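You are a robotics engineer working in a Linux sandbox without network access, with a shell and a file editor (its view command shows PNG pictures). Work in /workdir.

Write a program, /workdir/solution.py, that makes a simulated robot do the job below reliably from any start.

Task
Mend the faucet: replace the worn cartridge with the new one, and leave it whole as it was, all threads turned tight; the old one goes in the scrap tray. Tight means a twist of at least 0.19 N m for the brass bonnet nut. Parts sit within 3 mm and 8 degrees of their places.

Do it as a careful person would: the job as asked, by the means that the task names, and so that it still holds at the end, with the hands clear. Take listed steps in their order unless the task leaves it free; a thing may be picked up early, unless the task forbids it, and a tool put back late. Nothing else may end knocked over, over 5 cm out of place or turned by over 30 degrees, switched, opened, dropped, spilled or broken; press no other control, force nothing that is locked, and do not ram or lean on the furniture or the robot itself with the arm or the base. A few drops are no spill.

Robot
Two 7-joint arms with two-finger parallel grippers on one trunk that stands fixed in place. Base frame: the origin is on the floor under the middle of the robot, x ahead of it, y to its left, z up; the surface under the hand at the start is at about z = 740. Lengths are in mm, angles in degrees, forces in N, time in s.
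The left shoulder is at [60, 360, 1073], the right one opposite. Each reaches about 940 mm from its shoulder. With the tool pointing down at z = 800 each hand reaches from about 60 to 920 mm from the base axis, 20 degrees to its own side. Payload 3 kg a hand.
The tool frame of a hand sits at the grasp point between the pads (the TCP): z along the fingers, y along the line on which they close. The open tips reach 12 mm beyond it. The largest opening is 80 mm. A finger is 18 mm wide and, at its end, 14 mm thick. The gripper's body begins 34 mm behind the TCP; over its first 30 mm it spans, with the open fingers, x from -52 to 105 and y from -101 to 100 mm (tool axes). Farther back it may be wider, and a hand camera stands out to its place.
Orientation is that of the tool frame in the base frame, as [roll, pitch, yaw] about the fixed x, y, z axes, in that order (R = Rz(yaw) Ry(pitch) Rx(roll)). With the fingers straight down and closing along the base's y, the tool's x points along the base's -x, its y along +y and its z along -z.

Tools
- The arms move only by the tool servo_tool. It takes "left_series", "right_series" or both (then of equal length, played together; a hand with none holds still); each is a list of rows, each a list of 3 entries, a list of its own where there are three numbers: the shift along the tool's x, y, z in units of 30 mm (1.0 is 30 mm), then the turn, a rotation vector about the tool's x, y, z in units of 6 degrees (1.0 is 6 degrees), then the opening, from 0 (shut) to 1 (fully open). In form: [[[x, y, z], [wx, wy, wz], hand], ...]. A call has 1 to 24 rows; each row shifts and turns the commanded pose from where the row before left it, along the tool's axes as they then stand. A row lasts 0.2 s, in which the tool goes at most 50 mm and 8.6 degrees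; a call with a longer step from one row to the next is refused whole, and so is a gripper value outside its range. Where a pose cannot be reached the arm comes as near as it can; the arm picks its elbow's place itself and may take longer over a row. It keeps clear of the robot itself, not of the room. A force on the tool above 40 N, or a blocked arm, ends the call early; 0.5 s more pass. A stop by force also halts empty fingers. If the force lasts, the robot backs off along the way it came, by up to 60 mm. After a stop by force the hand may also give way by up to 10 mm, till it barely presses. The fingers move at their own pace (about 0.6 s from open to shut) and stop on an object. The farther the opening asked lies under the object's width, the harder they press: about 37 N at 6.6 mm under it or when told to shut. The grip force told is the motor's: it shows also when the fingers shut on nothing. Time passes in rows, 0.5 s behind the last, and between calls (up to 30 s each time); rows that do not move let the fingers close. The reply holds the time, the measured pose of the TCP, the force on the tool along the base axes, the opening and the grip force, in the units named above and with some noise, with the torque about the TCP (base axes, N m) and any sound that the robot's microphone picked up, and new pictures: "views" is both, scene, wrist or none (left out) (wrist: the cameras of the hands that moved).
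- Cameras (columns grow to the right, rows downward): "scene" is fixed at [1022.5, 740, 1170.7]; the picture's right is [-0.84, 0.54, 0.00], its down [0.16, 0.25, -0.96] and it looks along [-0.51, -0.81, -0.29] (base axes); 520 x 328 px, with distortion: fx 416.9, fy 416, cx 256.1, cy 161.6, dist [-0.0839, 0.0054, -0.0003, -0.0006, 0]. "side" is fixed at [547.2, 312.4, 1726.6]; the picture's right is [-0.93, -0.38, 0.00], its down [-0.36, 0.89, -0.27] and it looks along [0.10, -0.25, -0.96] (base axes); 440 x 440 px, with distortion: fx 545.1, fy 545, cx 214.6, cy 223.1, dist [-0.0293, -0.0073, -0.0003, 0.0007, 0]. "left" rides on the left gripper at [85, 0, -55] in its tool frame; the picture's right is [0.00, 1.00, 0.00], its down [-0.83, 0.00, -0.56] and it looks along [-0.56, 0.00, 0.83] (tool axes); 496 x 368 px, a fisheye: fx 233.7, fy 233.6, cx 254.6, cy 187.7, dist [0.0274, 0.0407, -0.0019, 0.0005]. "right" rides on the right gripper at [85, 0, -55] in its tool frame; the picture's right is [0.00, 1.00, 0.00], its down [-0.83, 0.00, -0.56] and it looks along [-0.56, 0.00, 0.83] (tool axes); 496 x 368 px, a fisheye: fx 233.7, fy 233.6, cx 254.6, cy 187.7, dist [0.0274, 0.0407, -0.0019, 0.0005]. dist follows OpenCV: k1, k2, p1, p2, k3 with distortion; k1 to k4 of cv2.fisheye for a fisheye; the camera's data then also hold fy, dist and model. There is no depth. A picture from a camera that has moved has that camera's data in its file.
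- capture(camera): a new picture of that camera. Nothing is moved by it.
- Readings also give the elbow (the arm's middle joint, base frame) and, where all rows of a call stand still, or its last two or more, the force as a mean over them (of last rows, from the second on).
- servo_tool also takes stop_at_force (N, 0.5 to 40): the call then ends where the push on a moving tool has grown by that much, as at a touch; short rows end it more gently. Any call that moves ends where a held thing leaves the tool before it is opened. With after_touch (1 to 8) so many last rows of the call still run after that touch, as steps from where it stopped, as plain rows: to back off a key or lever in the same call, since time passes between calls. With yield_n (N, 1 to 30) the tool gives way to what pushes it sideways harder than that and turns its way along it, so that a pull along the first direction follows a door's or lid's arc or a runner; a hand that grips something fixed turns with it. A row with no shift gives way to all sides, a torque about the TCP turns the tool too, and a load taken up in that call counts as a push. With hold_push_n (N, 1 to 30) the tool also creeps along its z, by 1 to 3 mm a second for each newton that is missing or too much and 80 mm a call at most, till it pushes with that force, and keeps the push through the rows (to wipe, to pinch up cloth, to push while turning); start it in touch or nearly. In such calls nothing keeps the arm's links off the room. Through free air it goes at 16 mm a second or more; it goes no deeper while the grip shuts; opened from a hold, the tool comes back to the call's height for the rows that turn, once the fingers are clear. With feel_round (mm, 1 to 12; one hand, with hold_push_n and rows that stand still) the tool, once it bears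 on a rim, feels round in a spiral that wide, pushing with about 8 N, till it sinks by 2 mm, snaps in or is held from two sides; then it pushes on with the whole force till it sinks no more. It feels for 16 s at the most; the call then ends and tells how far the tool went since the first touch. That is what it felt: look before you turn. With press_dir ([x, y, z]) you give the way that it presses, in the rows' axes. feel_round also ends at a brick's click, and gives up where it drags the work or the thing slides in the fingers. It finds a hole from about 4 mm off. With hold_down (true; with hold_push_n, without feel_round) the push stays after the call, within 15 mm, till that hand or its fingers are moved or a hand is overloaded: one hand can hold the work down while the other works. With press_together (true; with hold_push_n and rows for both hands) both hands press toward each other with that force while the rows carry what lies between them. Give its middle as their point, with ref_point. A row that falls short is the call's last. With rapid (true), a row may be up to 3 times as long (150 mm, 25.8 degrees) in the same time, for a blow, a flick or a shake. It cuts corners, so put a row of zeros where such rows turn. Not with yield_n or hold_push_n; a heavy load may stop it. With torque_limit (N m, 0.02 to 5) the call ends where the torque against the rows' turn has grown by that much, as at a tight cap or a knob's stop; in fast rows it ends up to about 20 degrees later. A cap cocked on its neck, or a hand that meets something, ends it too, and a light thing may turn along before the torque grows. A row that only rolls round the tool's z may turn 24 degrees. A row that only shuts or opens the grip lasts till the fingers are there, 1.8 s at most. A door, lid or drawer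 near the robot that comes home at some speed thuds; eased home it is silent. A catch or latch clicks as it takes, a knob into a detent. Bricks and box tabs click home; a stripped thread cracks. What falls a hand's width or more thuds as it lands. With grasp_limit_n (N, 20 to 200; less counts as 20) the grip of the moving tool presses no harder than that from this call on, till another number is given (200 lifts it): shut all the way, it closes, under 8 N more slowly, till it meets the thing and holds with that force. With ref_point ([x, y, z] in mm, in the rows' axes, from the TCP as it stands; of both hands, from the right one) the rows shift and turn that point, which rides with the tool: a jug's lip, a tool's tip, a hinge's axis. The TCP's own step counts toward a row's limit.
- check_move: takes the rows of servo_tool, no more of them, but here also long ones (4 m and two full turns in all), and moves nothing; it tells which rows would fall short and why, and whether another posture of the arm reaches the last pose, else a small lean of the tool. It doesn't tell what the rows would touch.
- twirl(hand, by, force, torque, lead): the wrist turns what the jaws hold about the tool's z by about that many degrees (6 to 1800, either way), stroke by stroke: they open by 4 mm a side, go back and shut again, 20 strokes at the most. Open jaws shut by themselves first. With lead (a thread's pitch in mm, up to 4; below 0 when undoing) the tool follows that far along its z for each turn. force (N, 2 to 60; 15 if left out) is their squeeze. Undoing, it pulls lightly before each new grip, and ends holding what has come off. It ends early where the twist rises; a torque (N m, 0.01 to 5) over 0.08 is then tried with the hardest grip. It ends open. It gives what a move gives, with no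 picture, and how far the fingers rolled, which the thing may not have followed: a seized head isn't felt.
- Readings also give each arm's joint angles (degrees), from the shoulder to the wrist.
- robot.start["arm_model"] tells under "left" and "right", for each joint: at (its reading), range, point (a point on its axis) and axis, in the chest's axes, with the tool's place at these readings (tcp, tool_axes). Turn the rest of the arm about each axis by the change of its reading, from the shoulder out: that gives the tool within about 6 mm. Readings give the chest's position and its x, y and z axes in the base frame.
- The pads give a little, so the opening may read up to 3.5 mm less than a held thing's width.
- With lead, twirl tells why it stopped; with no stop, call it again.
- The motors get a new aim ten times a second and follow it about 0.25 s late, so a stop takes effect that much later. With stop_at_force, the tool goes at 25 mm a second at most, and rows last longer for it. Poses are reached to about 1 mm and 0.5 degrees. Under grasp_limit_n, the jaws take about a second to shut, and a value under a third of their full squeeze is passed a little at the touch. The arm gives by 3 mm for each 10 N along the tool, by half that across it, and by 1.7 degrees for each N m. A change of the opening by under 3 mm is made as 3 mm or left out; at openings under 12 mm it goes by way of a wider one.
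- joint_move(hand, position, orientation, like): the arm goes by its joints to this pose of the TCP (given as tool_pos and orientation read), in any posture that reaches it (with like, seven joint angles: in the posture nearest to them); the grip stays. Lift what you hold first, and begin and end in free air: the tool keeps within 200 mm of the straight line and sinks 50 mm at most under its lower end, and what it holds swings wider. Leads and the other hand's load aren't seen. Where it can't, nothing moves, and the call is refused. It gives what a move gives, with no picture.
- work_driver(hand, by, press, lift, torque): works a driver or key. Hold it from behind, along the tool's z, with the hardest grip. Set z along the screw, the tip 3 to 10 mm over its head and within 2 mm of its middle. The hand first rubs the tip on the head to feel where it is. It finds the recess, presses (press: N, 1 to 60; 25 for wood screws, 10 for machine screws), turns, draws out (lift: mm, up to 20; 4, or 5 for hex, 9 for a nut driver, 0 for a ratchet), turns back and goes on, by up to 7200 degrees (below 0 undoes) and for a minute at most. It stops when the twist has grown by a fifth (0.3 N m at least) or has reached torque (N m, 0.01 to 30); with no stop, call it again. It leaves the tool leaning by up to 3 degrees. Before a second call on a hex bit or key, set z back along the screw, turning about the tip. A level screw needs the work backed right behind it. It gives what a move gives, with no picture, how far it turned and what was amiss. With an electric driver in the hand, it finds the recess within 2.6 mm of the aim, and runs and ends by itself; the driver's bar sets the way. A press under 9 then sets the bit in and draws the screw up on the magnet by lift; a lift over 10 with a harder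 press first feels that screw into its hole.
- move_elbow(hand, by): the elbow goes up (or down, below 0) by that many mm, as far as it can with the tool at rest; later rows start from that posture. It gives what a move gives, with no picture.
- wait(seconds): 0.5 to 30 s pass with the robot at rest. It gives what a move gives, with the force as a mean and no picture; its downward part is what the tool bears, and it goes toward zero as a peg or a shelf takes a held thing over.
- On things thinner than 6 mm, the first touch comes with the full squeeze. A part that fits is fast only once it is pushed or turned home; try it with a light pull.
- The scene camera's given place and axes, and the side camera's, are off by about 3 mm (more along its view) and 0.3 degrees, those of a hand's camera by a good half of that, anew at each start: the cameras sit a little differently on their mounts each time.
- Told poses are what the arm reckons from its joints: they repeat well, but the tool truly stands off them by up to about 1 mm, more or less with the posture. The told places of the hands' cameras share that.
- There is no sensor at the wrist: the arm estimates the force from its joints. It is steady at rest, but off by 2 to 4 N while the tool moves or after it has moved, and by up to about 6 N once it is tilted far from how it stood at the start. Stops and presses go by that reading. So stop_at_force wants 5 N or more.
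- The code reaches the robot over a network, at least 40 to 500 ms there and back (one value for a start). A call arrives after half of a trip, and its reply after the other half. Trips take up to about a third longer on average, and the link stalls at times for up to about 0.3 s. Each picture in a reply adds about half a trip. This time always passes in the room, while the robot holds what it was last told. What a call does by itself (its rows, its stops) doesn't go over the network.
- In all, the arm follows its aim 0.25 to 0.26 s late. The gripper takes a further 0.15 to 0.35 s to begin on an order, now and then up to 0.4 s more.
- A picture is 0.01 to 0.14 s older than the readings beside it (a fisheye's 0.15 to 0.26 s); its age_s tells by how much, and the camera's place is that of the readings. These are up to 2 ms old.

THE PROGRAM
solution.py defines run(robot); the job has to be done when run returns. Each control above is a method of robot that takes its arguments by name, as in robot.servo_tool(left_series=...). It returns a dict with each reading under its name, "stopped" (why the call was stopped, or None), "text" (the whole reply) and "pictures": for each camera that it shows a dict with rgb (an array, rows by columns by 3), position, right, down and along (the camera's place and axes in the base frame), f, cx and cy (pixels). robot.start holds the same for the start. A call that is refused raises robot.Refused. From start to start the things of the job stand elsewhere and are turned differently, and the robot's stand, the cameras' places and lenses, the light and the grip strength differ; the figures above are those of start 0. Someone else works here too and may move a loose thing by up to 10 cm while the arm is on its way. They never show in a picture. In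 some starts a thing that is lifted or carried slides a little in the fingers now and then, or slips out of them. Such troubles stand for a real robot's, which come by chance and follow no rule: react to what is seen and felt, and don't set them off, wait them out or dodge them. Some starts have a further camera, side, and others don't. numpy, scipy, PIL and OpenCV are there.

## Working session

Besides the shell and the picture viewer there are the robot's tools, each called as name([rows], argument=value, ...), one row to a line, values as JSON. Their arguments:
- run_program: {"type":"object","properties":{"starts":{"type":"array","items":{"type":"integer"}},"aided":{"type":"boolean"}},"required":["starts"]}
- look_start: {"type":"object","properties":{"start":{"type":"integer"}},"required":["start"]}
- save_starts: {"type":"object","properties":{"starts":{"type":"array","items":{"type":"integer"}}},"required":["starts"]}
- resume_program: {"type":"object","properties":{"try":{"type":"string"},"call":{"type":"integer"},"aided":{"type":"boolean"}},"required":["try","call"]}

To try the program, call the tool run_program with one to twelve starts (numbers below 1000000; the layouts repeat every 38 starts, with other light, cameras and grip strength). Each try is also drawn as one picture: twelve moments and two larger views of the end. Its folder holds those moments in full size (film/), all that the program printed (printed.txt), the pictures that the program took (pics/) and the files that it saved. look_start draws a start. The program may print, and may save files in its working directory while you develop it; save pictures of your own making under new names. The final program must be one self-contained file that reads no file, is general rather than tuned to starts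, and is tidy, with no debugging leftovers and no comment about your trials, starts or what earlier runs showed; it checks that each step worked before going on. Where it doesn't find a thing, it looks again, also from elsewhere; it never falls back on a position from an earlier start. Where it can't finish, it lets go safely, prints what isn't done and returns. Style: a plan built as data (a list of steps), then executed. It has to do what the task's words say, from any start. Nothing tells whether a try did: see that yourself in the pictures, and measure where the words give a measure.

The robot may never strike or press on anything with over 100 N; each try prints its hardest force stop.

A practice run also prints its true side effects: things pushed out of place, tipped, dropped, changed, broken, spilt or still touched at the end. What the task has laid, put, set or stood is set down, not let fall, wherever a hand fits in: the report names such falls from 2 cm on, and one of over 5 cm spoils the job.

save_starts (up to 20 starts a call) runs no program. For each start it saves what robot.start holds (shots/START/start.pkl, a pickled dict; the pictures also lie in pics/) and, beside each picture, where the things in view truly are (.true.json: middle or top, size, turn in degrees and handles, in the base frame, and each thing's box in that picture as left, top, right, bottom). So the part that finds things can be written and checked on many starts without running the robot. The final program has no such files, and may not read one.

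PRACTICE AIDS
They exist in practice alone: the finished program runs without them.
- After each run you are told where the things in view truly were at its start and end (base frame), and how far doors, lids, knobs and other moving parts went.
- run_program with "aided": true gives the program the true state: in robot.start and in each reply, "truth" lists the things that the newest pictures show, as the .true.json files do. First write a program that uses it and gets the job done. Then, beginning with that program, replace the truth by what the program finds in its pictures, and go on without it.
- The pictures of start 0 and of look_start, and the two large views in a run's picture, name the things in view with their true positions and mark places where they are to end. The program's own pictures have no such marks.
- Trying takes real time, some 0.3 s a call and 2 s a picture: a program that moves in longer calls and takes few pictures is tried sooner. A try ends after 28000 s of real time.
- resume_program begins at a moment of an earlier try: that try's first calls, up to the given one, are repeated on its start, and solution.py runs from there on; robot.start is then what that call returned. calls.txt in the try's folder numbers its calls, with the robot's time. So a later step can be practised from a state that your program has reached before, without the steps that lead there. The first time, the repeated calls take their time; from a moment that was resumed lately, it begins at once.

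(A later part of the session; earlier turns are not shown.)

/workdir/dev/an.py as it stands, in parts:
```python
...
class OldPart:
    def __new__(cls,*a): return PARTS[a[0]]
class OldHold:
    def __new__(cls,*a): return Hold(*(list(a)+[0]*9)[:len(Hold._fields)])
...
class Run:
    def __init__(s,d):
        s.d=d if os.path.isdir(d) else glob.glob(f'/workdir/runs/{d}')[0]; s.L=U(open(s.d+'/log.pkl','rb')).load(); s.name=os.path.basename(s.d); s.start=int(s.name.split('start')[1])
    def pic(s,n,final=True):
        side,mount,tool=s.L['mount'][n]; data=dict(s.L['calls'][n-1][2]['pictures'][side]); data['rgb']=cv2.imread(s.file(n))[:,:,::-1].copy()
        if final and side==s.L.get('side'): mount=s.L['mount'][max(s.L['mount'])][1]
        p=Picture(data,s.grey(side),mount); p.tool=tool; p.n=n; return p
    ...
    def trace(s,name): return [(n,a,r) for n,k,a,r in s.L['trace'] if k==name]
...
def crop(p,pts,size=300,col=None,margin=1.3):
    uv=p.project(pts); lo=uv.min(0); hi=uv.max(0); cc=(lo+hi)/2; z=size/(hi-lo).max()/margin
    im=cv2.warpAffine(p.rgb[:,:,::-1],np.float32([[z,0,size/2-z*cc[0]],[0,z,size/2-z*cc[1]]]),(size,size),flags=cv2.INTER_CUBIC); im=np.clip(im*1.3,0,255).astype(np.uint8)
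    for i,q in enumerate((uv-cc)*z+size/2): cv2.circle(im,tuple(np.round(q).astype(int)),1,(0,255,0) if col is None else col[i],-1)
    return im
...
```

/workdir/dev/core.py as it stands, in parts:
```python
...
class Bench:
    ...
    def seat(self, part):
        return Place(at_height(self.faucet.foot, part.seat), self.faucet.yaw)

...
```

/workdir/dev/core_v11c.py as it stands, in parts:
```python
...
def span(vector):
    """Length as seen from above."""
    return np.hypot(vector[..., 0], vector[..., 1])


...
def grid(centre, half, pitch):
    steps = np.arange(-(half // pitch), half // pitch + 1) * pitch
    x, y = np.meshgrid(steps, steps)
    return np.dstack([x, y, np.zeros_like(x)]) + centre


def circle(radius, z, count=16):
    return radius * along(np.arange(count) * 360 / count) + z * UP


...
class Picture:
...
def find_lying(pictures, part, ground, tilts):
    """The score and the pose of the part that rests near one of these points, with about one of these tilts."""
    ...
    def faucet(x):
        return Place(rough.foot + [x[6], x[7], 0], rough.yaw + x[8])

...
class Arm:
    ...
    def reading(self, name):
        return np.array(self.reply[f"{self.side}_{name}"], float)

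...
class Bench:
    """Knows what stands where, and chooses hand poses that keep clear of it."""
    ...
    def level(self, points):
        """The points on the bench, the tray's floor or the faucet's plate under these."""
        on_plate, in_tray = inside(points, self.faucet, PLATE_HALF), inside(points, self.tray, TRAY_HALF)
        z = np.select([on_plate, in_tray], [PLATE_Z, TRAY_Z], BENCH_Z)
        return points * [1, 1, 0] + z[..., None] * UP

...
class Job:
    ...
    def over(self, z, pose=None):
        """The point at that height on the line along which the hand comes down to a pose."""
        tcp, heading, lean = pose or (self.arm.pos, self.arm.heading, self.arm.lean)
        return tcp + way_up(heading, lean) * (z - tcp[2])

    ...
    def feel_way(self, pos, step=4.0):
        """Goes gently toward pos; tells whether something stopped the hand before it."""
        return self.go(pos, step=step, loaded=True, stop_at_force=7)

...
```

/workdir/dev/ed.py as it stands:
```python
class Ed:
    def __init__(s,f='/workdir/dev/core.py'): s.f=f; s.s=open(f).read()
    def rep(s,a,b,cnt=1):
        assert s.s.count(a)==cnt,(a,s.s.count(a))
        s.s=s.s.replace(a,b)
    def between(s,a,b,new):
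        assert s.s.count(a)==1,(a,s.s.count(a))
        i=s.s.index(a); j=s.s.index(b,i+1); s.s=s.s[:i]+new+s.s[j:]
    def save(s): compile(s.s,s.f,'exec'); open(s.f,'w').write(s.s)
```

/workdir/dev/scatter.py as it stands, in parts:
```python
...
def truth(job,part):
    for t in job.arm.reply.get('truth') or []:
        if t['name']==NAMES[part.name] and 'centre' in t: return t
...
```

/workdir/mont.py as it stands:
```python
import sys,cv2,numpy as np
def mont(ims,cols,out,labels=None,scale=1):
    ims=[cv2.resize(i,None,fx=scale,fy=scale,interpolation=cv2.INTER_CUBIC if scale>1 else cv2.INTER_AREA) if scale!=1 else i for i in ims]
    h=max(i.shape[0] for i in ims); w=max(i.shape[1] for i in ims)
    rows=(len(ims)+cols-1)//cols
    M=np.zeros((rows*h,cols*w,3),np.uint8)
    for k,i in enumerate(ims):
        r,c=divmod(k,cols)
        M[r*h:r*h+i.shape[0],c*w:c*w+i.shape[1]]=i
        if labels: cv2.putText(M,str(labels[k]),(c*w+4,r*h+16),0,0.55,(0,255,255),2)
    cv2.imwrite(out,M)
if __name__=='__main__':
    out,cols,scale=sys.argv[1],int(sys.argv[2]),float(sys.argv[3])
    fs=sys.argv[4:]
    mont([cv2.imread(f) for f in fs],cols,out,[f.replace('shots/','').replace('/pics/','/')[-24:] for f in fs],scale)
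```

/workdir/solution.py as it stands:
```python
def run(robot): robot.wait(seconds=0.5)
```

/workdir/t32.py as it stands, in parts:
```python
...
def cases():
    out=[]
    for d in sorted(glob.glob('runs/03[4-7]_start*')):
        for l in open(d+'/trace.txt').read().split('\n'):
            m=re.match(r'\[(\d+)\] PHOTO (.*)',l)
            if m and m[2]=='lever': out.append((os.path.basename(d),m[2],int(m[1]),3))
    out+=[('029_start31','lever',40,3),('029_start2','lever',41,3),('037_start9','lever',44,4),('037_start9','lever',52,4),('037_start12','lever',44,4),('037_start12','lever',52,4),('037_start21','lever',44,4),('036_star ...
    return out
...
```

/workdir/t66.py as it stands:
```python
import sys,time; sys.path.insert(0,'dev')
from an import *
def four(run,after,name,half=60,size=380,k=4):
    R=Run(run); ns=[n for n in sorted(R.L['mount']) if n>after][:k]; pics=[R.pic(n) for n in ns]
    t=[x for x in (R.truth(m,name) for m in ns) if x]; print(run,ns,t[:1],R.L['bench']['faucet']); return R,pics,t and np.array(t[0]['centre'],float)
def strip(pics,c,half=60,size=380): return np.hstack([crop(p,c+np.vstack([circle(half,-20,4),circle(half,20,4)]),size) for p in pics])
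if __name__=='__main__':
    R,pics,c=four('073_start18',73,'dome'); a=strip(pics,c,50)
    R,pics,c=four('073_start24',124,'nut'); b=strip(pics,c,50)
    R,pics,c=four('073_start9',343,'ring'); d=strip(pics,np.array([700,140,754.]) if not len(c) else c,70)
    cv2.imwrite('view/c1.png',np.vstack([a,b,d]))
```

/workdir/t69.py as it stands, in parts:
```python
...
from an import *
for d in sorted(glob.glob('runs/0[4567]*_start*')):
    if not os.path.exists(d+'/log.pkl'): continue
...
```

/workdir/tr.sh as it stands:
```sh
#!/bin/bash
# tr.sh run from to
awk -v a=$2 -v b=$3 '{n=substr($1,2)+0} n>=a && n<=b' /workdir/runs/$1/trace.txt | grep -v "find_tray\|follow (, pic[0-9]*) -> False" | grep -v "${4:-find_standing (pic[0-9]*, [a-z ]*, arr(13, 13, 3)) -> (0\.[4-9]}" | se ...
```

```bash
cd /workdir; ./tr.sh 074_start28 218 275 | grep -v "find_standing (pic[0-9]*, \(lever\|dome\|new\|worn\|nut\)" | cut -c1-200; cat > t67.py <<'EOF'
from t66 import *
R=Run('074_start28'); ns=[n for n in sorted(R.L['mount']) if 212<n<270]; print(ns); c=np.array(R.truth(ns[3],'ring')['centre'])
sel=ns[:8]
ims=[crop(R.pic(n),c+np.vstack([circle(80,-10,4),circle(80,20,4)]),380) for n in sel]
for im,n in zip(ims,sel): cv2.putText(im,str(n),(5,20),0,0.7,(0,255,255),2); t=R.truth(n,'ring'); print(n,t and (t['centre'],t['tilt']))
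cv2.imwrite('view/c1.png',np.vstack([np.hstack(ims[i:i+4]) for i in (0,4)]))
EOF
python3 t67.py
```

```text
[219]    mv14 t416.9 [752.8, 182.3, 934.9] [179.8, -0.3, -104.3] F[1.3, -0.5, -1.1] Tz0.02 g80.0   
[220] TRUTH ring [798.0, 218.0, 744.0] tilt 180
[220] find_lying ((pic214, pic216, pic218, pic220), ring, (0, 180, 90)) -> (0.69, Pose([797.55 218.08 744.14] tilt1 top>72 x[ 1.    0.03 -0.  ])) 1.6s
[220] PRINT   rests 37 mm off, tilt 0 z 744
[220] STEP put the ring back
[220] > lower_onto_faucet (, ring)
[220] > take (, ring)
[220] best_pose (, ring, 15, 2) -> ([797.55 218.08 754.5 ], -60.00, 0.00)
[220] best_pose (, ring, 15, 2) -> ([797.55 218.08 754.5 ], -60.00, 0.00)
[221]    mv20 t423.7 [797.5, 218.6, 935.3] [-179.9, -0.2, 120.2] F[0.0, -1.1, -0.2] Tz-0.04 g56.0   
[223]    mv3 t425.7 [797.9, 218.1, 847.2] [-179.9, -0.2, 120.2] F[0.0, -0.9, -0.2] Tz-0.01 g56.0   
[224]    mv18 t430.0 [797.7, 217.9, 774.7] [179.6, 0.0, 119.7] F[0.6, -0.2, 0.4] Tz0.14 g56.0 {'saf': 7}  
[226]    mv1 t432.2 [797.7, 217.9, 774.8] [179.6, 0.0, 119.7] F[0.6, -0.2, 0.3] Tz0.14 g56.0   
[227]    mv6 t433.9 [798.9, 218.5, 768.2] [179.8, 0.2, 120.0] F[0.3, -0.7, 1.1] Tz0.0 g56.0 {'saf': 7} STOP row 5 : force 
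[228]    mv4 t435.1 [798.7, 218.5, 768.2] [179.9, 0.2, 120.0] F[1.7, -0.4, 1.1] Tz0.0 g56.0 {'saf': 7} STOP row 2 : force 
[228] PRINT While trying to put the ring back: something is in the way of the hand.
[228] STEP put the ring back
[228] > lower_onto_faucet (, ring)
[228] > take (, ring)
[229]    mv5 t436.8 [797.7, 219.2, 934.2] [180.0, 0.2, 120.0] F[2.6, -0.3, -2.1] Tz-0.01 g56.0   
[229] best_pose (, ring, 15, 2) -> ([797.69 218.06 754.5 ], -105.00, 0.00)
[229] best_pose (, ring, 15, 2) -> ([797.69 218.06 754.5 ], -105.00, 0.00)
[230]    mv8 t439.2 [797.7, 218.0, 935.1] [179.9, 0.1, 75.1] F[1.6, 0.2, -0.4] Tz-0.02 g56.0   
[232]    mv3 t441.6 [798.2, 218.1, 848.4] [179.8, 0.0, 75.2] F[-0.1, 0.3, -0.2] Tz-0.09 g56.0   
[233]    mv18 t446.0 [797.3, 218.0, 774.4] [179.9, 0.1, 74.7] F[0.9, -0.6, 0.8] Tz-0.05 g56.0 {'saf': 7}  
[235]    mv1 t447.9 [797.4, 218.1, 774.7] [179.9, 0.1, 74.7] F[0.9, -0.7, 0.8] Tz-0.05 g56.0   
[236]    mv6 t449.7 [798.7, 218.5, 766.9] [179.8, 0.0, 75.1] F[2.2, -0.7, 0.0] Tz0.02 g56.0 {'saf': 7} STOP row 5 : force 
[237]    mv4 t451.0 [797.5, 218.6, 765.6] [-180.0, -0.3, 75.1] F[1.2, 1.0, -1.5] Tz0.06 g56.0 {'saf': 7} STOP row 3 : force 
[237] PRINT While trying to put the ring back: something is in the way of the hand.
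[237] STEP put the ring back
[237] > lower_onto_faucet (, ring)
[237] > take (, ring)
[238]    mv5 t452.8 [797.9, 218.2, 935.5] [-179.7, 0.0, 75.1] F[1.3, -0.5, -1.1] Tz-0.08 g56.0   
[238] best_pose (, ring, 15, 2) -> ([797.8  218.17 754.5 ], -60.00, 0.00)
[238] > shift (, ring)
[238] > tip (, ring, Pose([797.8  218.17 744.15] tilt0 top>0 x[1. 0. 0.]))
[238] best_pose (, ring, 10) -> ([798.12 221.19 757.07], 84.00, -16)
[238] lying_grasp (, ring, Pose([797.8  218.17 744.15] tilt0 top>0 x[1. 0. 0.])) -> (([798.12 221.19 757.07], 84.00, -16), Catch(ring,[-0.65  0.   13.26],up[ 0.28  0.   -0.96],lean0,h21.9,w33.8)) 0.6s
[239]    mv24 t459.0 [803.8, 267.8, 935.4] [-180.0, -14.7, -110.4] F[0.8, 1.4, -0.7] Tz0.04 g50.0   
[240]    mv3 t460.3 [804.6, 272.3, 935.4] [179.9, -15.8, -96.0] F[-0.1, 0.4, -0.1] Tz-0.05 g50.0   
[241]    mv3 t461.7 [801.8, 246.1, 847.5] [-179.9, -16.2, -96.1] F[2.3, -0.4, -0.6] Tz-0.21 g50.0   
[242]    mv24 t466.9 [798.5, 225.1, 770.2] [-179.9, -16.2, -96.1] F[0.1, 1.5, 0.8] Tz-0.09 g50.0 {'saf': 7} STOP row 23 : force 
[243]    mv4 t468.2 [799.0, 225.1, 770.1] [-179.9, -16.2, -96.1] F[0.4, 0.2, 0.7] Tz-0.12 g50.0 {'saf': 7} STOP row 3 : force 
[243] PRINT While trying to put the ring back: something is in the way of the hand.
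[243] > stand_up (, ring)
[243] > locate (, ring)
[244]    mv5 t469.9 [803.4, 272.3, 934.2] [179.9, -15.8, -95.9] F[-0.1, -0.7, -0.9] Tz-0.03 g50.0   
[245]    mv5 t471.6 [789.0, 174.1, 935.1] [180.0, 0.0, -104.5] F[0.3, 0.4, -0.5] Tz0.02 g50.0   
[247]    mv14 t475.5 [752.9, 226.4, 934.9] [180.0, 0.2, 169.0] F[1.8, 0.4, -0.9] Tz0.0 g50.0   
[249]    mv14 t479.4 [806.8, 262.7, 934.8] [-179.9, 0.0, 82.6] F[1.6, 0.0, -0.1] Tz0.03 g50.0   
[251]    mv15 t483.5 [842.6, 209.6, 935.3] [179.9, 0.0, -10.7] F[0.7, -1.2, -0.1] Tz0.0 g50.0   
[252] TRUTH ring [798.0, 218.0, 744.0] tilt 180
[252] find_lying ((pic246, pic248, pic250, pic252), ring, (0, 180, 90)) -> (0.69, Pose([797.77 218.09 743.55] tilt180 top>-95 x[-1.    0.04  0.  ])) 1.6s
[252] STEP put the ring back
[252] > lower_onto_faucet (, ring)
[252] > take (, ring)
[252] best_pose (, ring, 15, 2) -> ([797.77 218.09 754.5 ], -60.00, 0.00)
[252] > shift (, ring)
[252] > tip (, ring, Pose([797.77 218.09 744.15] tilt0 top>0 x[1. 0. 0.]))
[252] best_pose (, ring, 10) -> ([797.77 218.09 753.5 ], -60.00, 0)
[252] lying_grasp (, ring, Pose([797.77 218.09 744.15] tilt0 top>0 x[1. 0. 0.])) -> (([797.77 218.09 753.5 ], -60.00, 0), Catch(ring,[0.   0.   9.35],up[ 0.  0. -1.],lean0,h13.5,w34.0)) 0.6s
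[253]    mv19 t490.6 [797.9, 218.3, 935.2] [-179.7, 0.1, 120.2] F[2.5, -0.1, -0.2] Tz-0.13 g50.0   
[254]    mv3 t492.1 [798.1, 218.8, 846.2] [179.9, 0.1, 120.1] F[-0.1, 0.6, -1.3] Tz-0.02 g50.0   
[255]    mv24 t497.4 [798.2, 218.2, 767.9] [179.8, 0.1, 120.1] F[0.6, -0.7, 0.6] Tz-0.04 g50.0 {'saf': 7} STOP row 23 : force 
[256]    mv4 t498.6 [798.4, 218.2, 767.9] [179.8, 0.1, 120.1] F[1.4, 0.1, 2.1] Tz-0.03 g50.0 {'saf': 7} STOP row 3 : force 
[256] PRINT While trying to put the ring back: something is in the way of the hand.
[256] > stand_up (, ring)
[256] > locate (, ring)
[257]    mv5 t500.4 [797.3, 218.3, 934.5] [-180.0, 0.1, 120.1] F[0.4, -0.2, -0.6] Tz-0.04 g50.0   
[258]    mv20 t505.1 [841.3, 209.3, 934.6] [-179.7, 0.0, -10.9] F[0.1, -0.3, 0.1] Tz-0.08 g50.0   
[260]    mv15 t509.2 [806.5, 262.1, 935.1] [179.9, 0.0, 82.5] F[0.1, 0.2, -0.1] Tz0.01 g50.0   
[262]    mv14 t513.1 [753.4, 226.4, 935.4] [-180.0, 0.0, 169.1] F[0.4, 0.2, -0.4] Tz-0.09 g50.0   
[264]    mv14 t517.0 [789.3, 173.8, 935.1] [180.0, -0.1, -104.4] F[0.1, 0.7, -0.1] Tz-0.1 g50.0   
[265] TRUTH ring [798.0, 218.0, 744.0] tilt 180
[265] find_lying ((pic259, pic261, pic263, pic265), ring, (0, 180, 90)) -> (0.71, Pose([797.69 218.18 743.63] tilt2 top>90 x[ 1.    0.05 -0.  ])) 1.6s
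[265] STEP put the ring back
[265] > lower_onto_faucet (, ring)
[265] > take (, ring)
[265] best_pose (, ring, 15, 2) -> ([797.69 218.18 754.5 ], -105.00, 0.00)
[265] > shift (, ring)
[265] > tip (, ring, Pose([797.69 218.18 744.15] tilt0 top>0 x[1. 0. 0.]))
[265] best_pose (, ring, 10) -> ([797.69 218.18 753.5 ], -102.00, 0)
[265] lying_grasp (, ring, Pose([797.69 218.18 744.15] tilt0 top>0 x[1. 0. 0.])) -> (([797.69 218.18 753.5 ], -102.00, 0), Catch(ring,[0.   0.   9.35],up[ 0.  0. -1.],lean0,h13.5,w34.0)) 0.5s
[266]    mv24 t524.9 [797.7, 217.7, 934.8] [-179.6, -0.1, 77.9] F[0.0, -1.4, -0.4] Tz-0.04 g50.0   
[267]    mv1 t525.9 [797.9, 218.0, 935.1] [-179.7, -0.1, 78.2] F[-0.1, -0.8, -0.7] Tz-0.07 g50.0   
[268]    mv3 t527.2 [798.6, 217.8, 847.2] [-179.9, -0.1, 77.7] F[-0.1, -1.1, 0.6] Tz-0.09 g50.0   
[269]    mv24 t532.8 [797.4, 218.6, 752.9] [-179.8, -0.1, 78.2] F[1.5, -0.4, 0.3] Tz0.01 g50.0 {'saf': 7}  
[270]    mv1 t534.6 [797.4, 218.6, 753.1] [-179.9, -0.1, 78.2] F[1.2, -0.3, 0.5] Tz0.01 g32.7   
[270] > let_down ()
[271]    mv6 t536.6 [796.7, 218.9, 934.7] [-179.8, -0.1, 78.2] F[0.5, -1.0, -1.0] Tz0.02 g32.7   
[271] best_pose (, ring, 20) -> ([689.39  60.17 753.5 ], -60.00, 0.00)
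[272]    mv7 t540.0 [688.7, 60.6, 934.4] [-180.0, 0.1, 119.6] F[1.4, -0.1, 0.8] Tz-0.08 g32.7   
[274]    mv3 t542.1 [689.4, 60.2, 849.3] [180.0, 0.1, 120.0] F[0.9, -0.6, -0.7] Tz-0.09 g32.7   
[275]    mv23 t547.5 [689.8, 60.9, 759.4] [180.0, 0.1, 120.0] F[1.1, 0.8, -0.7] Tz0.14 g32.7 {'saf': 7}  
[214, 216, 218, 220, 222, 225, 231, 234, 246, 248, 250, 252, 259, 261, 263, 265]
214 ([798.0, 218.0, 744.0], 180)
216 ([798.0, 218.0, 744.0], 180)
218 ([798.0, 218.0, 744.0], 180)
220 ([798.0, 218.0, 744.0], 180)
222 ([798.0, 218.0, 744.0], 180)
225 ([798.0, 218.0, 744.0], 180)
231 ([798.0, 218.0, 744.0], 180)
234 ([798.0, 218.0, 744.0], 180)
```

View /workdir/view/c1.png

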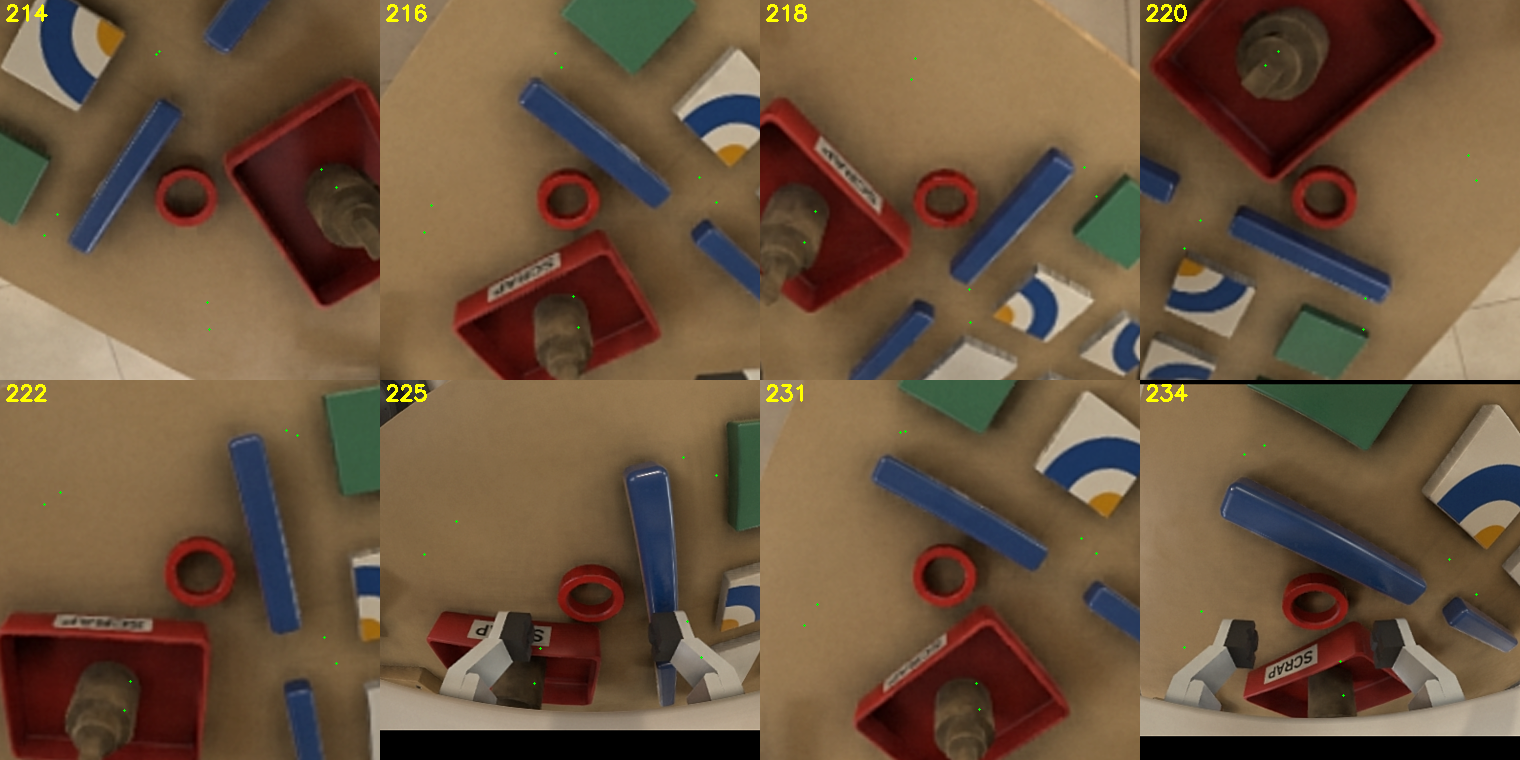

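```bash
cd /workdir; cat > e1.py <<'EOF'
import sys; sys.path.insert(0,'dev')
from ed import Ed
e=Ed()
e.rep('''    def measured_pose(self):
''','''    def held_up(self):
        """Whether the hand rests on something, short of its aim."""
        return self.reading("tool_pos")[2] > self.pos[2] + 1.4 and self.reading("wrist_force")[2] > 4.5

    def measured_pose(self):
''')
e.rep('''            if z >= quick or not self.feel_way(self.over(z, pose)):
''','''            if z >= quick or not (self.feel_way(self.over(z, pose)) or self.arm.held_up()):
''')
e.save()
EOF
python3 e1.py; ./tr.sh 074_start28 398 420 | grep -v "find_standing (pic[0-9]*, \(lever\|ring\|new\|worn\|nut\)" | cut -c1-200; ./tr.sh 074_start21 414 530 | grep "find_lying\|TRUTH\|PRINT\|find_standing (pic[0-9]*, lever" | cut -c1-200
```

```text
[398] STEP push the dome back on
[398] > lower_onto_faucet (, dome)
[398] > take (, dome)
[399]    mv2 t783.0 [689.3, -59.6, 934.6] [-180.0, 0.0, 136.3] F[1.3, -1.4, -0.4] Tz0.03 g63.9   
[399] best_pose (, dome, 15, 2) -> ([533.97 -12.31 778.  ], -90.02, 0.00)
[399] best_pose (, dome, 15, 2) -> ([533.97 -12.31 778.  ], -90.02, 0.00)
[400]    mv8 t785.3 [533.7, -12.9, 934.5] [179.7, 0.1, 89.9] F[1.6, -1.1, -0.4] Tz-0.07 g77.9   
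[402]    mv3 t787.2 [533.5, -13.0, 847.7] [-179.8, 0.2, 90.0] F[0.6, 0.0, -0.7] Tz-0.13 g77.9   
[403]    mv9 t789.8 [534.3, -12.0, 814.0] [-179.8, 0.2, 90.0] F[-0.6, 0.8, 0.2] Tz-0.03 g77.9 {'saf': 7}  
[404] find_standing (pic404, dome) -> (0.08, [526.18 -18.59 740.  ])
[404] find_standing (pic404, dome) -> (0.31, [468.72 -66.8  740.  ]) 0.6s
[405]    mv1 t791.9 [533.1, -12.2, 814.1] [-179.8, 0.2, 90.0] F[0.6, -0.1, -0.5] Tz-0.03 g77.9   
[406]    mv9 t794.4 [533.0, -11.7, 777.3] [179.9, -0.4, 90.0] F[0.7, -0.3, 2.3] Tz-0.18 g77.9 {'saf': 7}  
[406] > grip (, dome)
[407]    mv1 t796.4 [533.3, -11.6, 777.5] [179.9, -0.4, 90.0] F[1.0, -0.5, 3.0] Tz-0.18 g0.0   
[408]    mv1 t798.1 [533.3, -11.6, 777.5] [179.9, -0.4, 90.0] F[1.0, -0.6, 2.9] Tz-0.18 g78.2   
[408] PRINT While trying to push the dome back on: the dome did not come between the jaws.
[408] > stand_up (, dome)
[408] > locate (, dome)
[409]    mv5 t799.9 [532.9, -12.4, 934.9] [179.9, -0.4, 90.0] F[1.4, -0.1, -1.4] Tz-0.06 g78.2   
[410]    mv20 t804.6 [569.0, -40.0, 934.7] [179.9, 0.0, -38.0] F[0.3, -0.4, -0.9] Tz-0.19 g78.2   
[412]    mv15 t808.7 [561.6, 23.2, 934.9] [179.9, -0.2, 56.0] F[0.8, 0.1, -0.6] Tz-0.05 g78.2   
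[414]    mv14 t812.6 [498.3, 15.5, 935.3] [-179.9, 0.1, 141.6] F[2.2, -0.7, -1.2] Tz-0.02 g78.2   
[416]    mv14 t816.5 [505.6, -47.6, 935.1] [179.8, 0.2, -132.5] F[1.5, 0.8, -1.1] Tz0.01 g78.2   
[417] TRUTH dome [468.0, -67.0, 764.0] tilt 0
[417] find_lying ((pic411, pic413, pic415, pic417), dome, (0, 180, 90)) -> (0.43, Pose([467.98 -67.12 763.77] tilt1 top>-23 x[ 1.    0.06 -0.02])) 9.4s
[418]    mv5 t828.0 [435.9, -98.6, 935.1] [-179.9, 0.0, -140.5] F[0.2, -0.4, -0.8] Tz-0.21 g78.2   
[420]    mv14 t831.9 [436.6, -34.6, 935.2] [-179.9, 0.2, 133.6] F[0.4, -0.3, -0.6] Tz-0.06 g78.2   
[415] PRINT SLIP lever [510. -71. 936.] inland 63 thuds 1
[415] PRINT While trying to push the lever back on: slip.
[424] TRUTH lever [613.0, -76.0, 763.0] tilt 163
[424] find_lying ((pic418, pic420, pic422, pic424), lever, (0, 180, 90)) -> (0.30, Pose([587.42 -49.69 756.21] tilt172 top>-102 x[ 0.66 -0.75  0.09])) 5.7s
[432] TRUTH lever [613.0, -76.0, 763.0] tilt 163
[432] find_lying ((pic426, pic428, pic430, pic432), lever, (0, 180, 90)) -> (0.27, Pose([586.8  -47.93 756.01] tilt6 top>-48 x[ 0.67 -0.74 -0.1 ])) 2.4s
[440] TRUTH lever [613.0, -76.0, 763.0] tilt 163
[440] find_lying ((pic434, pic436, pic438, pic440), lever, (0, 180, 90)) -> (0.21, Pose([ 687.23 -267.55  757.28] tilt88 top>-144 x[-0.03  0.11  0.99])) 10.6s
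[440] find_lying ((pic434, pic436, pic438, pic440), lever, range(0, 61, 15)) -> (0.15, Pose([ 683.76 -134.76  928.94] tilt36 top>-60 x[-0.54  0.62  0.58])) 2.6s
[448] TRUTH lever [613.0, -76.0, 763.0] tilt 163
[448] find_lying ((pic442, pic444, pic446, pic448), lever, (0, 180, 90)) -> (0.15, Pose([ 711.77 -247.62  762.19] tilt87 top>-53 x[-0.34 -0.2   0.92])) 2.6s
[448] find_lying ((pic434, pic436, pic438, pic440), lever, (0, 180, 90)) -> (0.18, Pose([ 630.41 -151.04  779.09] tilt90 top>43 x[-0.43  0.46  0.78])) 10.2s
[448] find_lying ((pic434, pic436, pic438, pic440), lever, range(0, 61, 15)) -> (0.15, Pose([ 683.76 -134.76  928.94] tilt36 top>-60 x[-0.54  0.62  0.58])) 2.7s
[456] TRUTH lever [613.0, -76.0, 763.0] tilt 163
[456] find_lying ((pic450, pic452, pic454, pic456), lever, (0, 180, 90)) -> (0.22, Pose([ 705.32 -250.12  767.34] tilt90 top>-57 x[-0.32 -0.2   0.92])) 13.4s
[456] find_lying ((pic450, pic452, pic454, pic456), lever, range(0, 61, 15)) -> (0.12, Pose([ 692.21 -133.69  887.17] tilt32 top>121 x[0.87 0.49 0.01])) 4.2s
[464] TRUTH lever [613.0, -76.0, 763.0] tilt 163
[464] find_lying ((pic458, pic460, pic462, pic464), lever, (0, 180, 90)) -> (0.17, Pose([ 711.33 -247.26  763.33] tilt89 top>-55 x[-0.31 -0.19  0.93])) 2.6s
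[464] find_lying ((pic450, pic452, pic454, pic456), lever, (0, 180, 90)) -> (0.27, Pose([716.76 -77.47 779.27] tilt97 top>-43 x[0.5  0.4  0.77])) 13.3s
[464] find_lying ((pic450, pic452, pic454, pic456), lever, range(0, 61, 15)) -> (0.12, Pose([ 692.21 -133.69  887.17] tilt32 top>121 x[0.87 0.49 0.01])) 4.3s
[472] TRUTH lever [613.0, -76.0, 763.0] tilt 163
[472] find_lying ((pic466, pic468, pic470, pic472), lever, (0, 180, 90)) -> (0.18, Pose([740.62 -34.94 761.72] tilt100 top>-42 x[0.64 0.58 0.51])) 2.5s
[472] find_lying ((pic450, pic452, pic454, pic456), lever, (0, 180, 90)) -> (0.21, Pose([ 917.64 -115.89  757.55] tilt91 top>126 x[-0.81 -0.59 -0.02])) 12.5s
[472] find_lying ((pic450, pic452, pic454, pic456), lever, range(0, 61, 15)) -> (0.12, Pose([ 692.21 -133.69  887.17] tilt32 top>121 x[0.87 0.49 0.01])) 4.1s
[480] TRUTH lever [613.0, -76.0, 763.0] tilt 163
[480] find_lying ((pic474, pic476, pic478, pic480), lever, (0, 180, 90)) -> (0.17, Pose([ 911.78 -113.24  762.75] tilt91 top>133 x[-0.71 -0.67 -0.23])) 2.4s
[488] TRUTH lever [613.0, -76.0, 763.0] tilt 163
[488] find_lying ((pic482, pic484, pic486, pic488), lever, (0, 180, 90)) -> (0.19, Pose([829.37 239.13 755.62] tilt8 top>-69 x[ 0.84 -0.53 -0.11])) 14.5s
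[488] find_lying ((pic482, pic484, pic486, pic488), lever, range(0, 61, 15)) -> (0.17, Pose([ 673.91 -143.54  928.82] tilt43 top>-135 x[0.03 0.82 0.57])) 3.6s
[496] TRUTH lever [613.0, -76.0, 763.0] tilt 163
[496] find_lying ((pic490, pic492, pic494, pic496), lever, (0, 180, 90)) -> (0.20, Pose([700.94 -27.56 757.34] tilt88 top>136 x[ 0.64  0.68 -0.37])) 11.8s
[496] find_lying ((pic490, pic492, pic494, pic496), lever, range(0, 61, 15)) -> (0.14, Pose([ 681.88 -128.8   911.49] tilt62 top>-57 x[ 0.61 -0.11 -0.79])) 3.5s
[504] TRUTH lever [613.0, -76.0, 763.0] tilt 163
[504] find_lying ((pic498, pic500, pic502, pic504), lever, (0, 180, 90)) -> (0.21, Pose([ 713.57 -212.7   762.64] tilt88 top>-58 x[ 0.81  0.5  -0.3 ])) 10.5s
[504] find_lying ((pic498, pic500, pic502, pic504), lever, range(0, 61, 15)) -> (0.17, Pose([ 670.81 -136.45  896.79] tilt59 top>142 x[-0.2  -0.81  0.56])) 3.7s
[512] TRUTH lever [613.0, -76.0, 763.0] tilt 163
[512] find_lying ((pic506, pic508, pic510, pic512), lever, (0, 180, 90)) -> (0.11, Pose([ 748.08 -260.1   765.08] tilt91 top>120 x[-0.55 -0.3   0.78])) 2.3s
[512] find_lying ((pic498, pic500, pic502, pic504), lever, (0, 180, 90)) -> (0.17, Pose([ 746.68 -191.94  763.87] tilt91 top>122 x[-0.3  -0.16  0.94])) 10.3s
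[512] find_lying ((pic498, pic500, pic502, pic504), lever, range(0, 61, 15)) -> (0.17, Pose([ 670.81 -136.45  896.79] tilt59 top>142 x[-0.2  -0.81  0.56])) 3.8s
[512] PRINT   rests 80 mm off, tilt 5 z 756
[520] find_standing (pic514, lever) -> (0.32, [590.18 -53.1  740.  ])
[520] find_standing (pic514, lever) -> (0.32, [590.27 -53.07 740.  ])
[520] find_standing (pic514, lever) -> (0.32, [590.25 -53.1  740.  ])
[520] find_standing (pic516, lever) -> (0.27, [593.55 -44.49 740.  ])
[520] find_standing (pic516, lever) -> (0.27, [593.61 -44.45 740.  ])
[520] find_standing (pic516, lever) -> (0.28, [593.67 -44.48 740.  ])
[520] find_standing (pic518, lever) -> (0.27, [590.91 -43.68 740.  ])
[520] find_standing (pic518, lever) -> (0.27, [590.93 -43.65 740.  ])
[520] find_standing (pic518, lever) -> (0.27, [590.94 -43.55 740.  ])
[520] find_standing (pic520, lever) -> (0.31, [581.25 -51.05 740.  ])
[520] find_standing (pic520, lever) -> (0.31, [581.25 -51.05 740.  ])
[520] find_standing (pic520, lever) -> (0.31, [581.26 -51.04 740.  ])
[520] PRINT While trying to push the lever back on: the lever is not where it should be.
[528] TRUTH lever [613.0, -76.0, 763.0] tilt 163
[528] find_lying ((pic522, pic524, pic526, pic528), lever, (0, 180, 90)) -> (0.61, Pose([590.37 -50.38 758.44] tilt162 top>-49 x[ 0.63 -0.71  0.31])) 6.1s
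```

```bash
cd /workdir; cat > t71.py <<'EOF'
import sys,time,re; sys.path.insert(0,'dev')
from an import *
k=int(sys.argv[1]); cases=[]
for d in sorted(glob.glob('runs/0[4567]*_start*')):
    if not os.path.exists(d+'/log.pkl'): continue
    try: R=Run(d); tr=R.trace('find_lying'); b=R.L['bench']
    except Exception as e: continue
    seen={}
    for n,a,r in tr:
        part=a[0]; ns=[m for m in sorted(R.L['mount']) if m<=n][-4:]
        t=[x for x in (R.truth(m,part.name) for m in ns) if x]
        if not t or len(ns)<4: continue
        c=np.array(t[0]['centre'],float); tilt=t[0].get('tilt',0); hand=np.mean([R.L['mount'][m][2][0] for m in ns],0)
        if not 735<c[2]<800 or span(hand-c)>130 or hand[2]>1000: continue
        odd=min(abs(tilt-x) for x in (0,90,180))>5; key=(part.name,tuple(np.round(c/8)))
        seen.setdefault(key,[])
        if n in seen[key] or len(seen[key])>=(3 if odd else 1): continue
        seen[key].append(n); cases.append((d,n,part,ns,c,tilt,odd))
odd=[c for c in cases if c[-1]]; rest=[c for c in cases if not c[-1]][::3]
for d,n,part,ns,c,tilt,_ in (odd+rest)[k::2]:
    R=Run(d); B=Bench.__new__(Bench); vars(B).update(R.L['bench'])
    try: pics=[R.pic(m) for m in ns]
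    except Exception: continue
    g=B.level(grid(c+[1,1,0],75,3.)).reshape(-1,3); g=g[span(g-B.faucet.foot)>30]; side=(90,109) if part.width<part.radius else (90,); o=''
    for tilts in ((0,180,*side),(0,18,162,180,*side)):
        s,p=find_lying(pics,part,g,tilts); o+=f' | {s:.2f} '+('' if p is None else f'off {span(p.middle-c):3.0f} tilt {np.degrees(np.arccos(p.axes[2,2])):3.0f}')
    print(f'{R.name:14s}{n:5d} {part.name:14s} true {tilt:3d}',o,flush=True)
EOF
(timeout 560 python3 t71.py 0 > o0.txt &  timeout 560 python3 t71.py 1 > o1.txt; wait); cat o0.txt o1.txt | sort -k3,3
```

```text
073_start17     178 dome           true 180  | 0.35 off   1 tilt 178 | 0.35 off   1 tilt 178
073_start17     274 dome           true   0  | 0.42 off   1 tilt   1 | 0.42 off   1 tilt   1
074_start28     417 dome           true   0  | 0.44 off   0 tilt   1 | 0.44 off   0 tilt   1
046_start12      51 lever          true 174  | 0.46 off  36 tilt 172 | 0.46 off  36 tilt 172
046_start12      59 lever          true 174  | 0.41 off  36 tilt 172 | 0.42 off  36 tilt 171
047_start12      51 lever          true 174  | 0.47 off  36 tilt 171 | 0.47 off  36 tilt 171
047_start12      59 lever          true 174  | 0.39 off  36 tilt 173 | 0.40 off  36 tilt 171
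047_start12     110 lever          true  90  | 0.36 off  35 tilt  89 | 0.36 off  35 tilt  89
048_start9       75 lever          true 174  | 0.48 off  35 tilt 173 | 0.48 off  35 tilt 173
048_start9       83 lever          true 174  | 0.41 off  35 tilt 176 | 0.41 off  35 tilt 176
048_start9      145 lever          true  90  | 0.39 off  35 tilt  89 | 0.39 off  35 tilt  89
050_start9      113 lever          true  90  | 0.39 off  35 tilt  88 | 0.39 off  35 tilt  88
056_start82     368 lever          true   0  | 0.40 off  35 tilt   2 | 0.40 off  35 tilt   2
058_start82     331 lever          true   0  | 0.43 off  34 tilt   2 | 0.43 off  34 tilt   2
060_start99      82 lever          true  90  | 0.45 off  35 tilt  89 | 0.45 off  35 tilt  89
069_start144     53 lever          true 174  | 0.56 off  35 tilt 172 | 0.56 off  35 tilt 172
069_start144     81 lever          true  90  | 0.40 off  35 tilt  90 | 0.40 off  35 tilt  90
069_start4       53 lever          true   0  | 0.47 off  35 tilt   1 | 0.47 off  35 tilt   1
073_start3       79 lever          true   0  | 0.46 off  35 tilt   1 | 0.46 off  35 tilt   1
073_start9       45 lever          true 174  | 0.32 off  36 tilt 178 | 0.43 off  35 tilt 175
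073_start9       53 lever          true 174  | 0.41 off  35 tilt 171 | 0.41 off  35 tilt 172
073_start9      127 lever          true   0  | 0.40 off  34 tilt   2 | 0.40 off  34 tilt   2
074_start21     424 lever          true 163  | 0.31 off  36 tilt 171 | 0.57 off  34 tilt 164
074_start21     432 lever          true 163  | 0.50 off  34 tilt 160 | 0.60 off  34 tilt 163
074_start21     472 lever          true 163  | 0.55 off  35 tilt 164 | 0.55 off  34 tilt 163
074_start21     554 lever          true  90  | 0.35 off  34 tilt  90 | 0.35 off  34 tilt  90
040_start20     157 new cartridge  true   0  | 0.41 off   2 tilt   0 | 0.41 off   2 tilt   0
049_start9      537 new cartridge  true   0  | 0.55 off   2 tilt   1 | 0.56 off   2 tilt   1
051_start73     172 new cartridge  true  90  | 0.60 off   1 tilt  90 | 0.60 off   1 tilt  90
054_start76     175 new cartridge  true   0  | 0.50 off   1 tilt   1 | 0.50 off   1 tilt   1
067_start10     182 new cartridge  true   0  | 0.52 off   1 tilt   1 | 0.52 off   1 tilt   1
073_start20     412 new cartridge  true   0  | 0.48 off   3 tilt   0 | 0.48 off   3 tilt   0
073_start22     294 nut            true   0  | 0.56 off   0 tilt   1 | 0.56 off   0 tilt   1
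074_start23     240 nut            true   0  | 0.57 off   0 tilt   0 | 0.57 off   0 tilt   0
074_start28     136 nut            true   0  | 0.59 off   0 tilt   0 | 0.59 off   0 tilt   0
059_start93     194 ring           true   0  | 0.66 off   1 tilt   2 | 0.66 off   1 tilt   2
073_start20     159 ring           true   0  | 0.72 off   1 tilt 179 | 0.72 off   1 tilt 179
073_start3      205 ring           true   0  | 0.69 off   0 tilt   1 | 0.69 off   0 tilt 179
074_start30     159 ring           true   0  | 0.67 off   1 tilt   1 | 0.67 off   1 tilt   1
074_start30     264 ring           true   0  | 0.63 off   1 tilt   1 | 0.63 off   1 tilt 179
074_start30     280 ring           true  38  | 0.34 off   1 tilt 168 | 0.56 off   1 tilt 142
074_start30     288 ring           true  38  | 0.56 off   1 tilt  38 | 0.56 off   1 tilt  38
074_start30     304 ring           true  38  | 0.56 off   1 tilt  40 | 0.56 off   1 tilt 141
073_start1      168 worn cartridge true   0  | 0.45 off   1 tilt   0 | 0.45 off   1 tilt   0
```

```bash
cd /workdir; cat > e1.py <<'EOF'
import sys; sys.path.insert(0,'dev')
from ed import Ed
e=Ed()
e.rep('''        seat, on_side = bench.seat(part).foot, (90, 109) if part.width < part.radius else (90,)
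''','''        seat, tilts = bench.seat(part).foot, [0, 18, 90, 162, 180] + [109] * (part.width < part.radius)
''')
e.rep('''refuted), (0, 180, *on_side))]''','''refuted), tilts)]''')
e.save()
EOF
python3 e1.py; awk 'length>120' dev/core.py; cp dev/core.py dev/core_v12.py; cp dev/core.py solution.py; sed -n '/    def locate/,/    def lose/p' solution.py
```

```text
    def locate(self, part):
        """The pose of a missing part: looks where it was last, then from higher up and from all round."""
        bench, last, refuted, likely = self.bench, self.missing[part], [], []
        seat, tilts = bench.seat(part).foot, [0, 18, 90, 162, 180] + [109] * (part.width < part.radius)
        perches = np.concatenate([grid(seat + z * UP, 12, 3.0).reshape(-1, 3) for z in range(0, 50, 3)])
        needed = FOUND + 0.05 * len(bench.failed)

        def find(pictures, centre, half):
            tops = [find_lying(pictures, part, bench.ground(part, centre, half, 3.0, refuted), tilts)]
            if span(seat - centre) < half and all(span(seat - guess) > 20 for guess in refuted):
                tops.append(find_lying(pictures, part, perches, range(0, 61, 15)))
            score, pose = max(tops, key=lambda top: top[0])
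            if part is RING and pose and inside(pose.middle, bench.tray, TRAY_HALF + 15):
                score *= 0.7  # the tray's red corners look much like it
            return score, pose

        score, pose = find(self.look_round(last, TRAVEL_Z, 45), last, 120)
        if score > needed and span(pose.middle - last) < 50:
            return pose
        for centre in [last, *(bench.faucet.foot + circle(150, 0, 4))]:
            pictures = None
            for _ in range(3):
                if score > GLIMPSED:
                    guess = pose.middle
                    score, pose = find(self.look_round(guess, TRAVEL_Z, 45), guess, 50)
                    if score > needed:
                        return pose
                    if score > LIKELY:
                        likely.append((score, pose))
                    refuted.append(guess)
                pictures = pictures or self.look_round(centre, HIGH_Z, 0)
                score, pose = find(pictures, centre, 240)
                if score < GLIMPSED:
                    break
        if not likely:
            raise Unseen(f"the {part.name} is not to be seen")
        return max(likely, key=lambda top: top[0])[1]

    def lose(self, part, why):
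```

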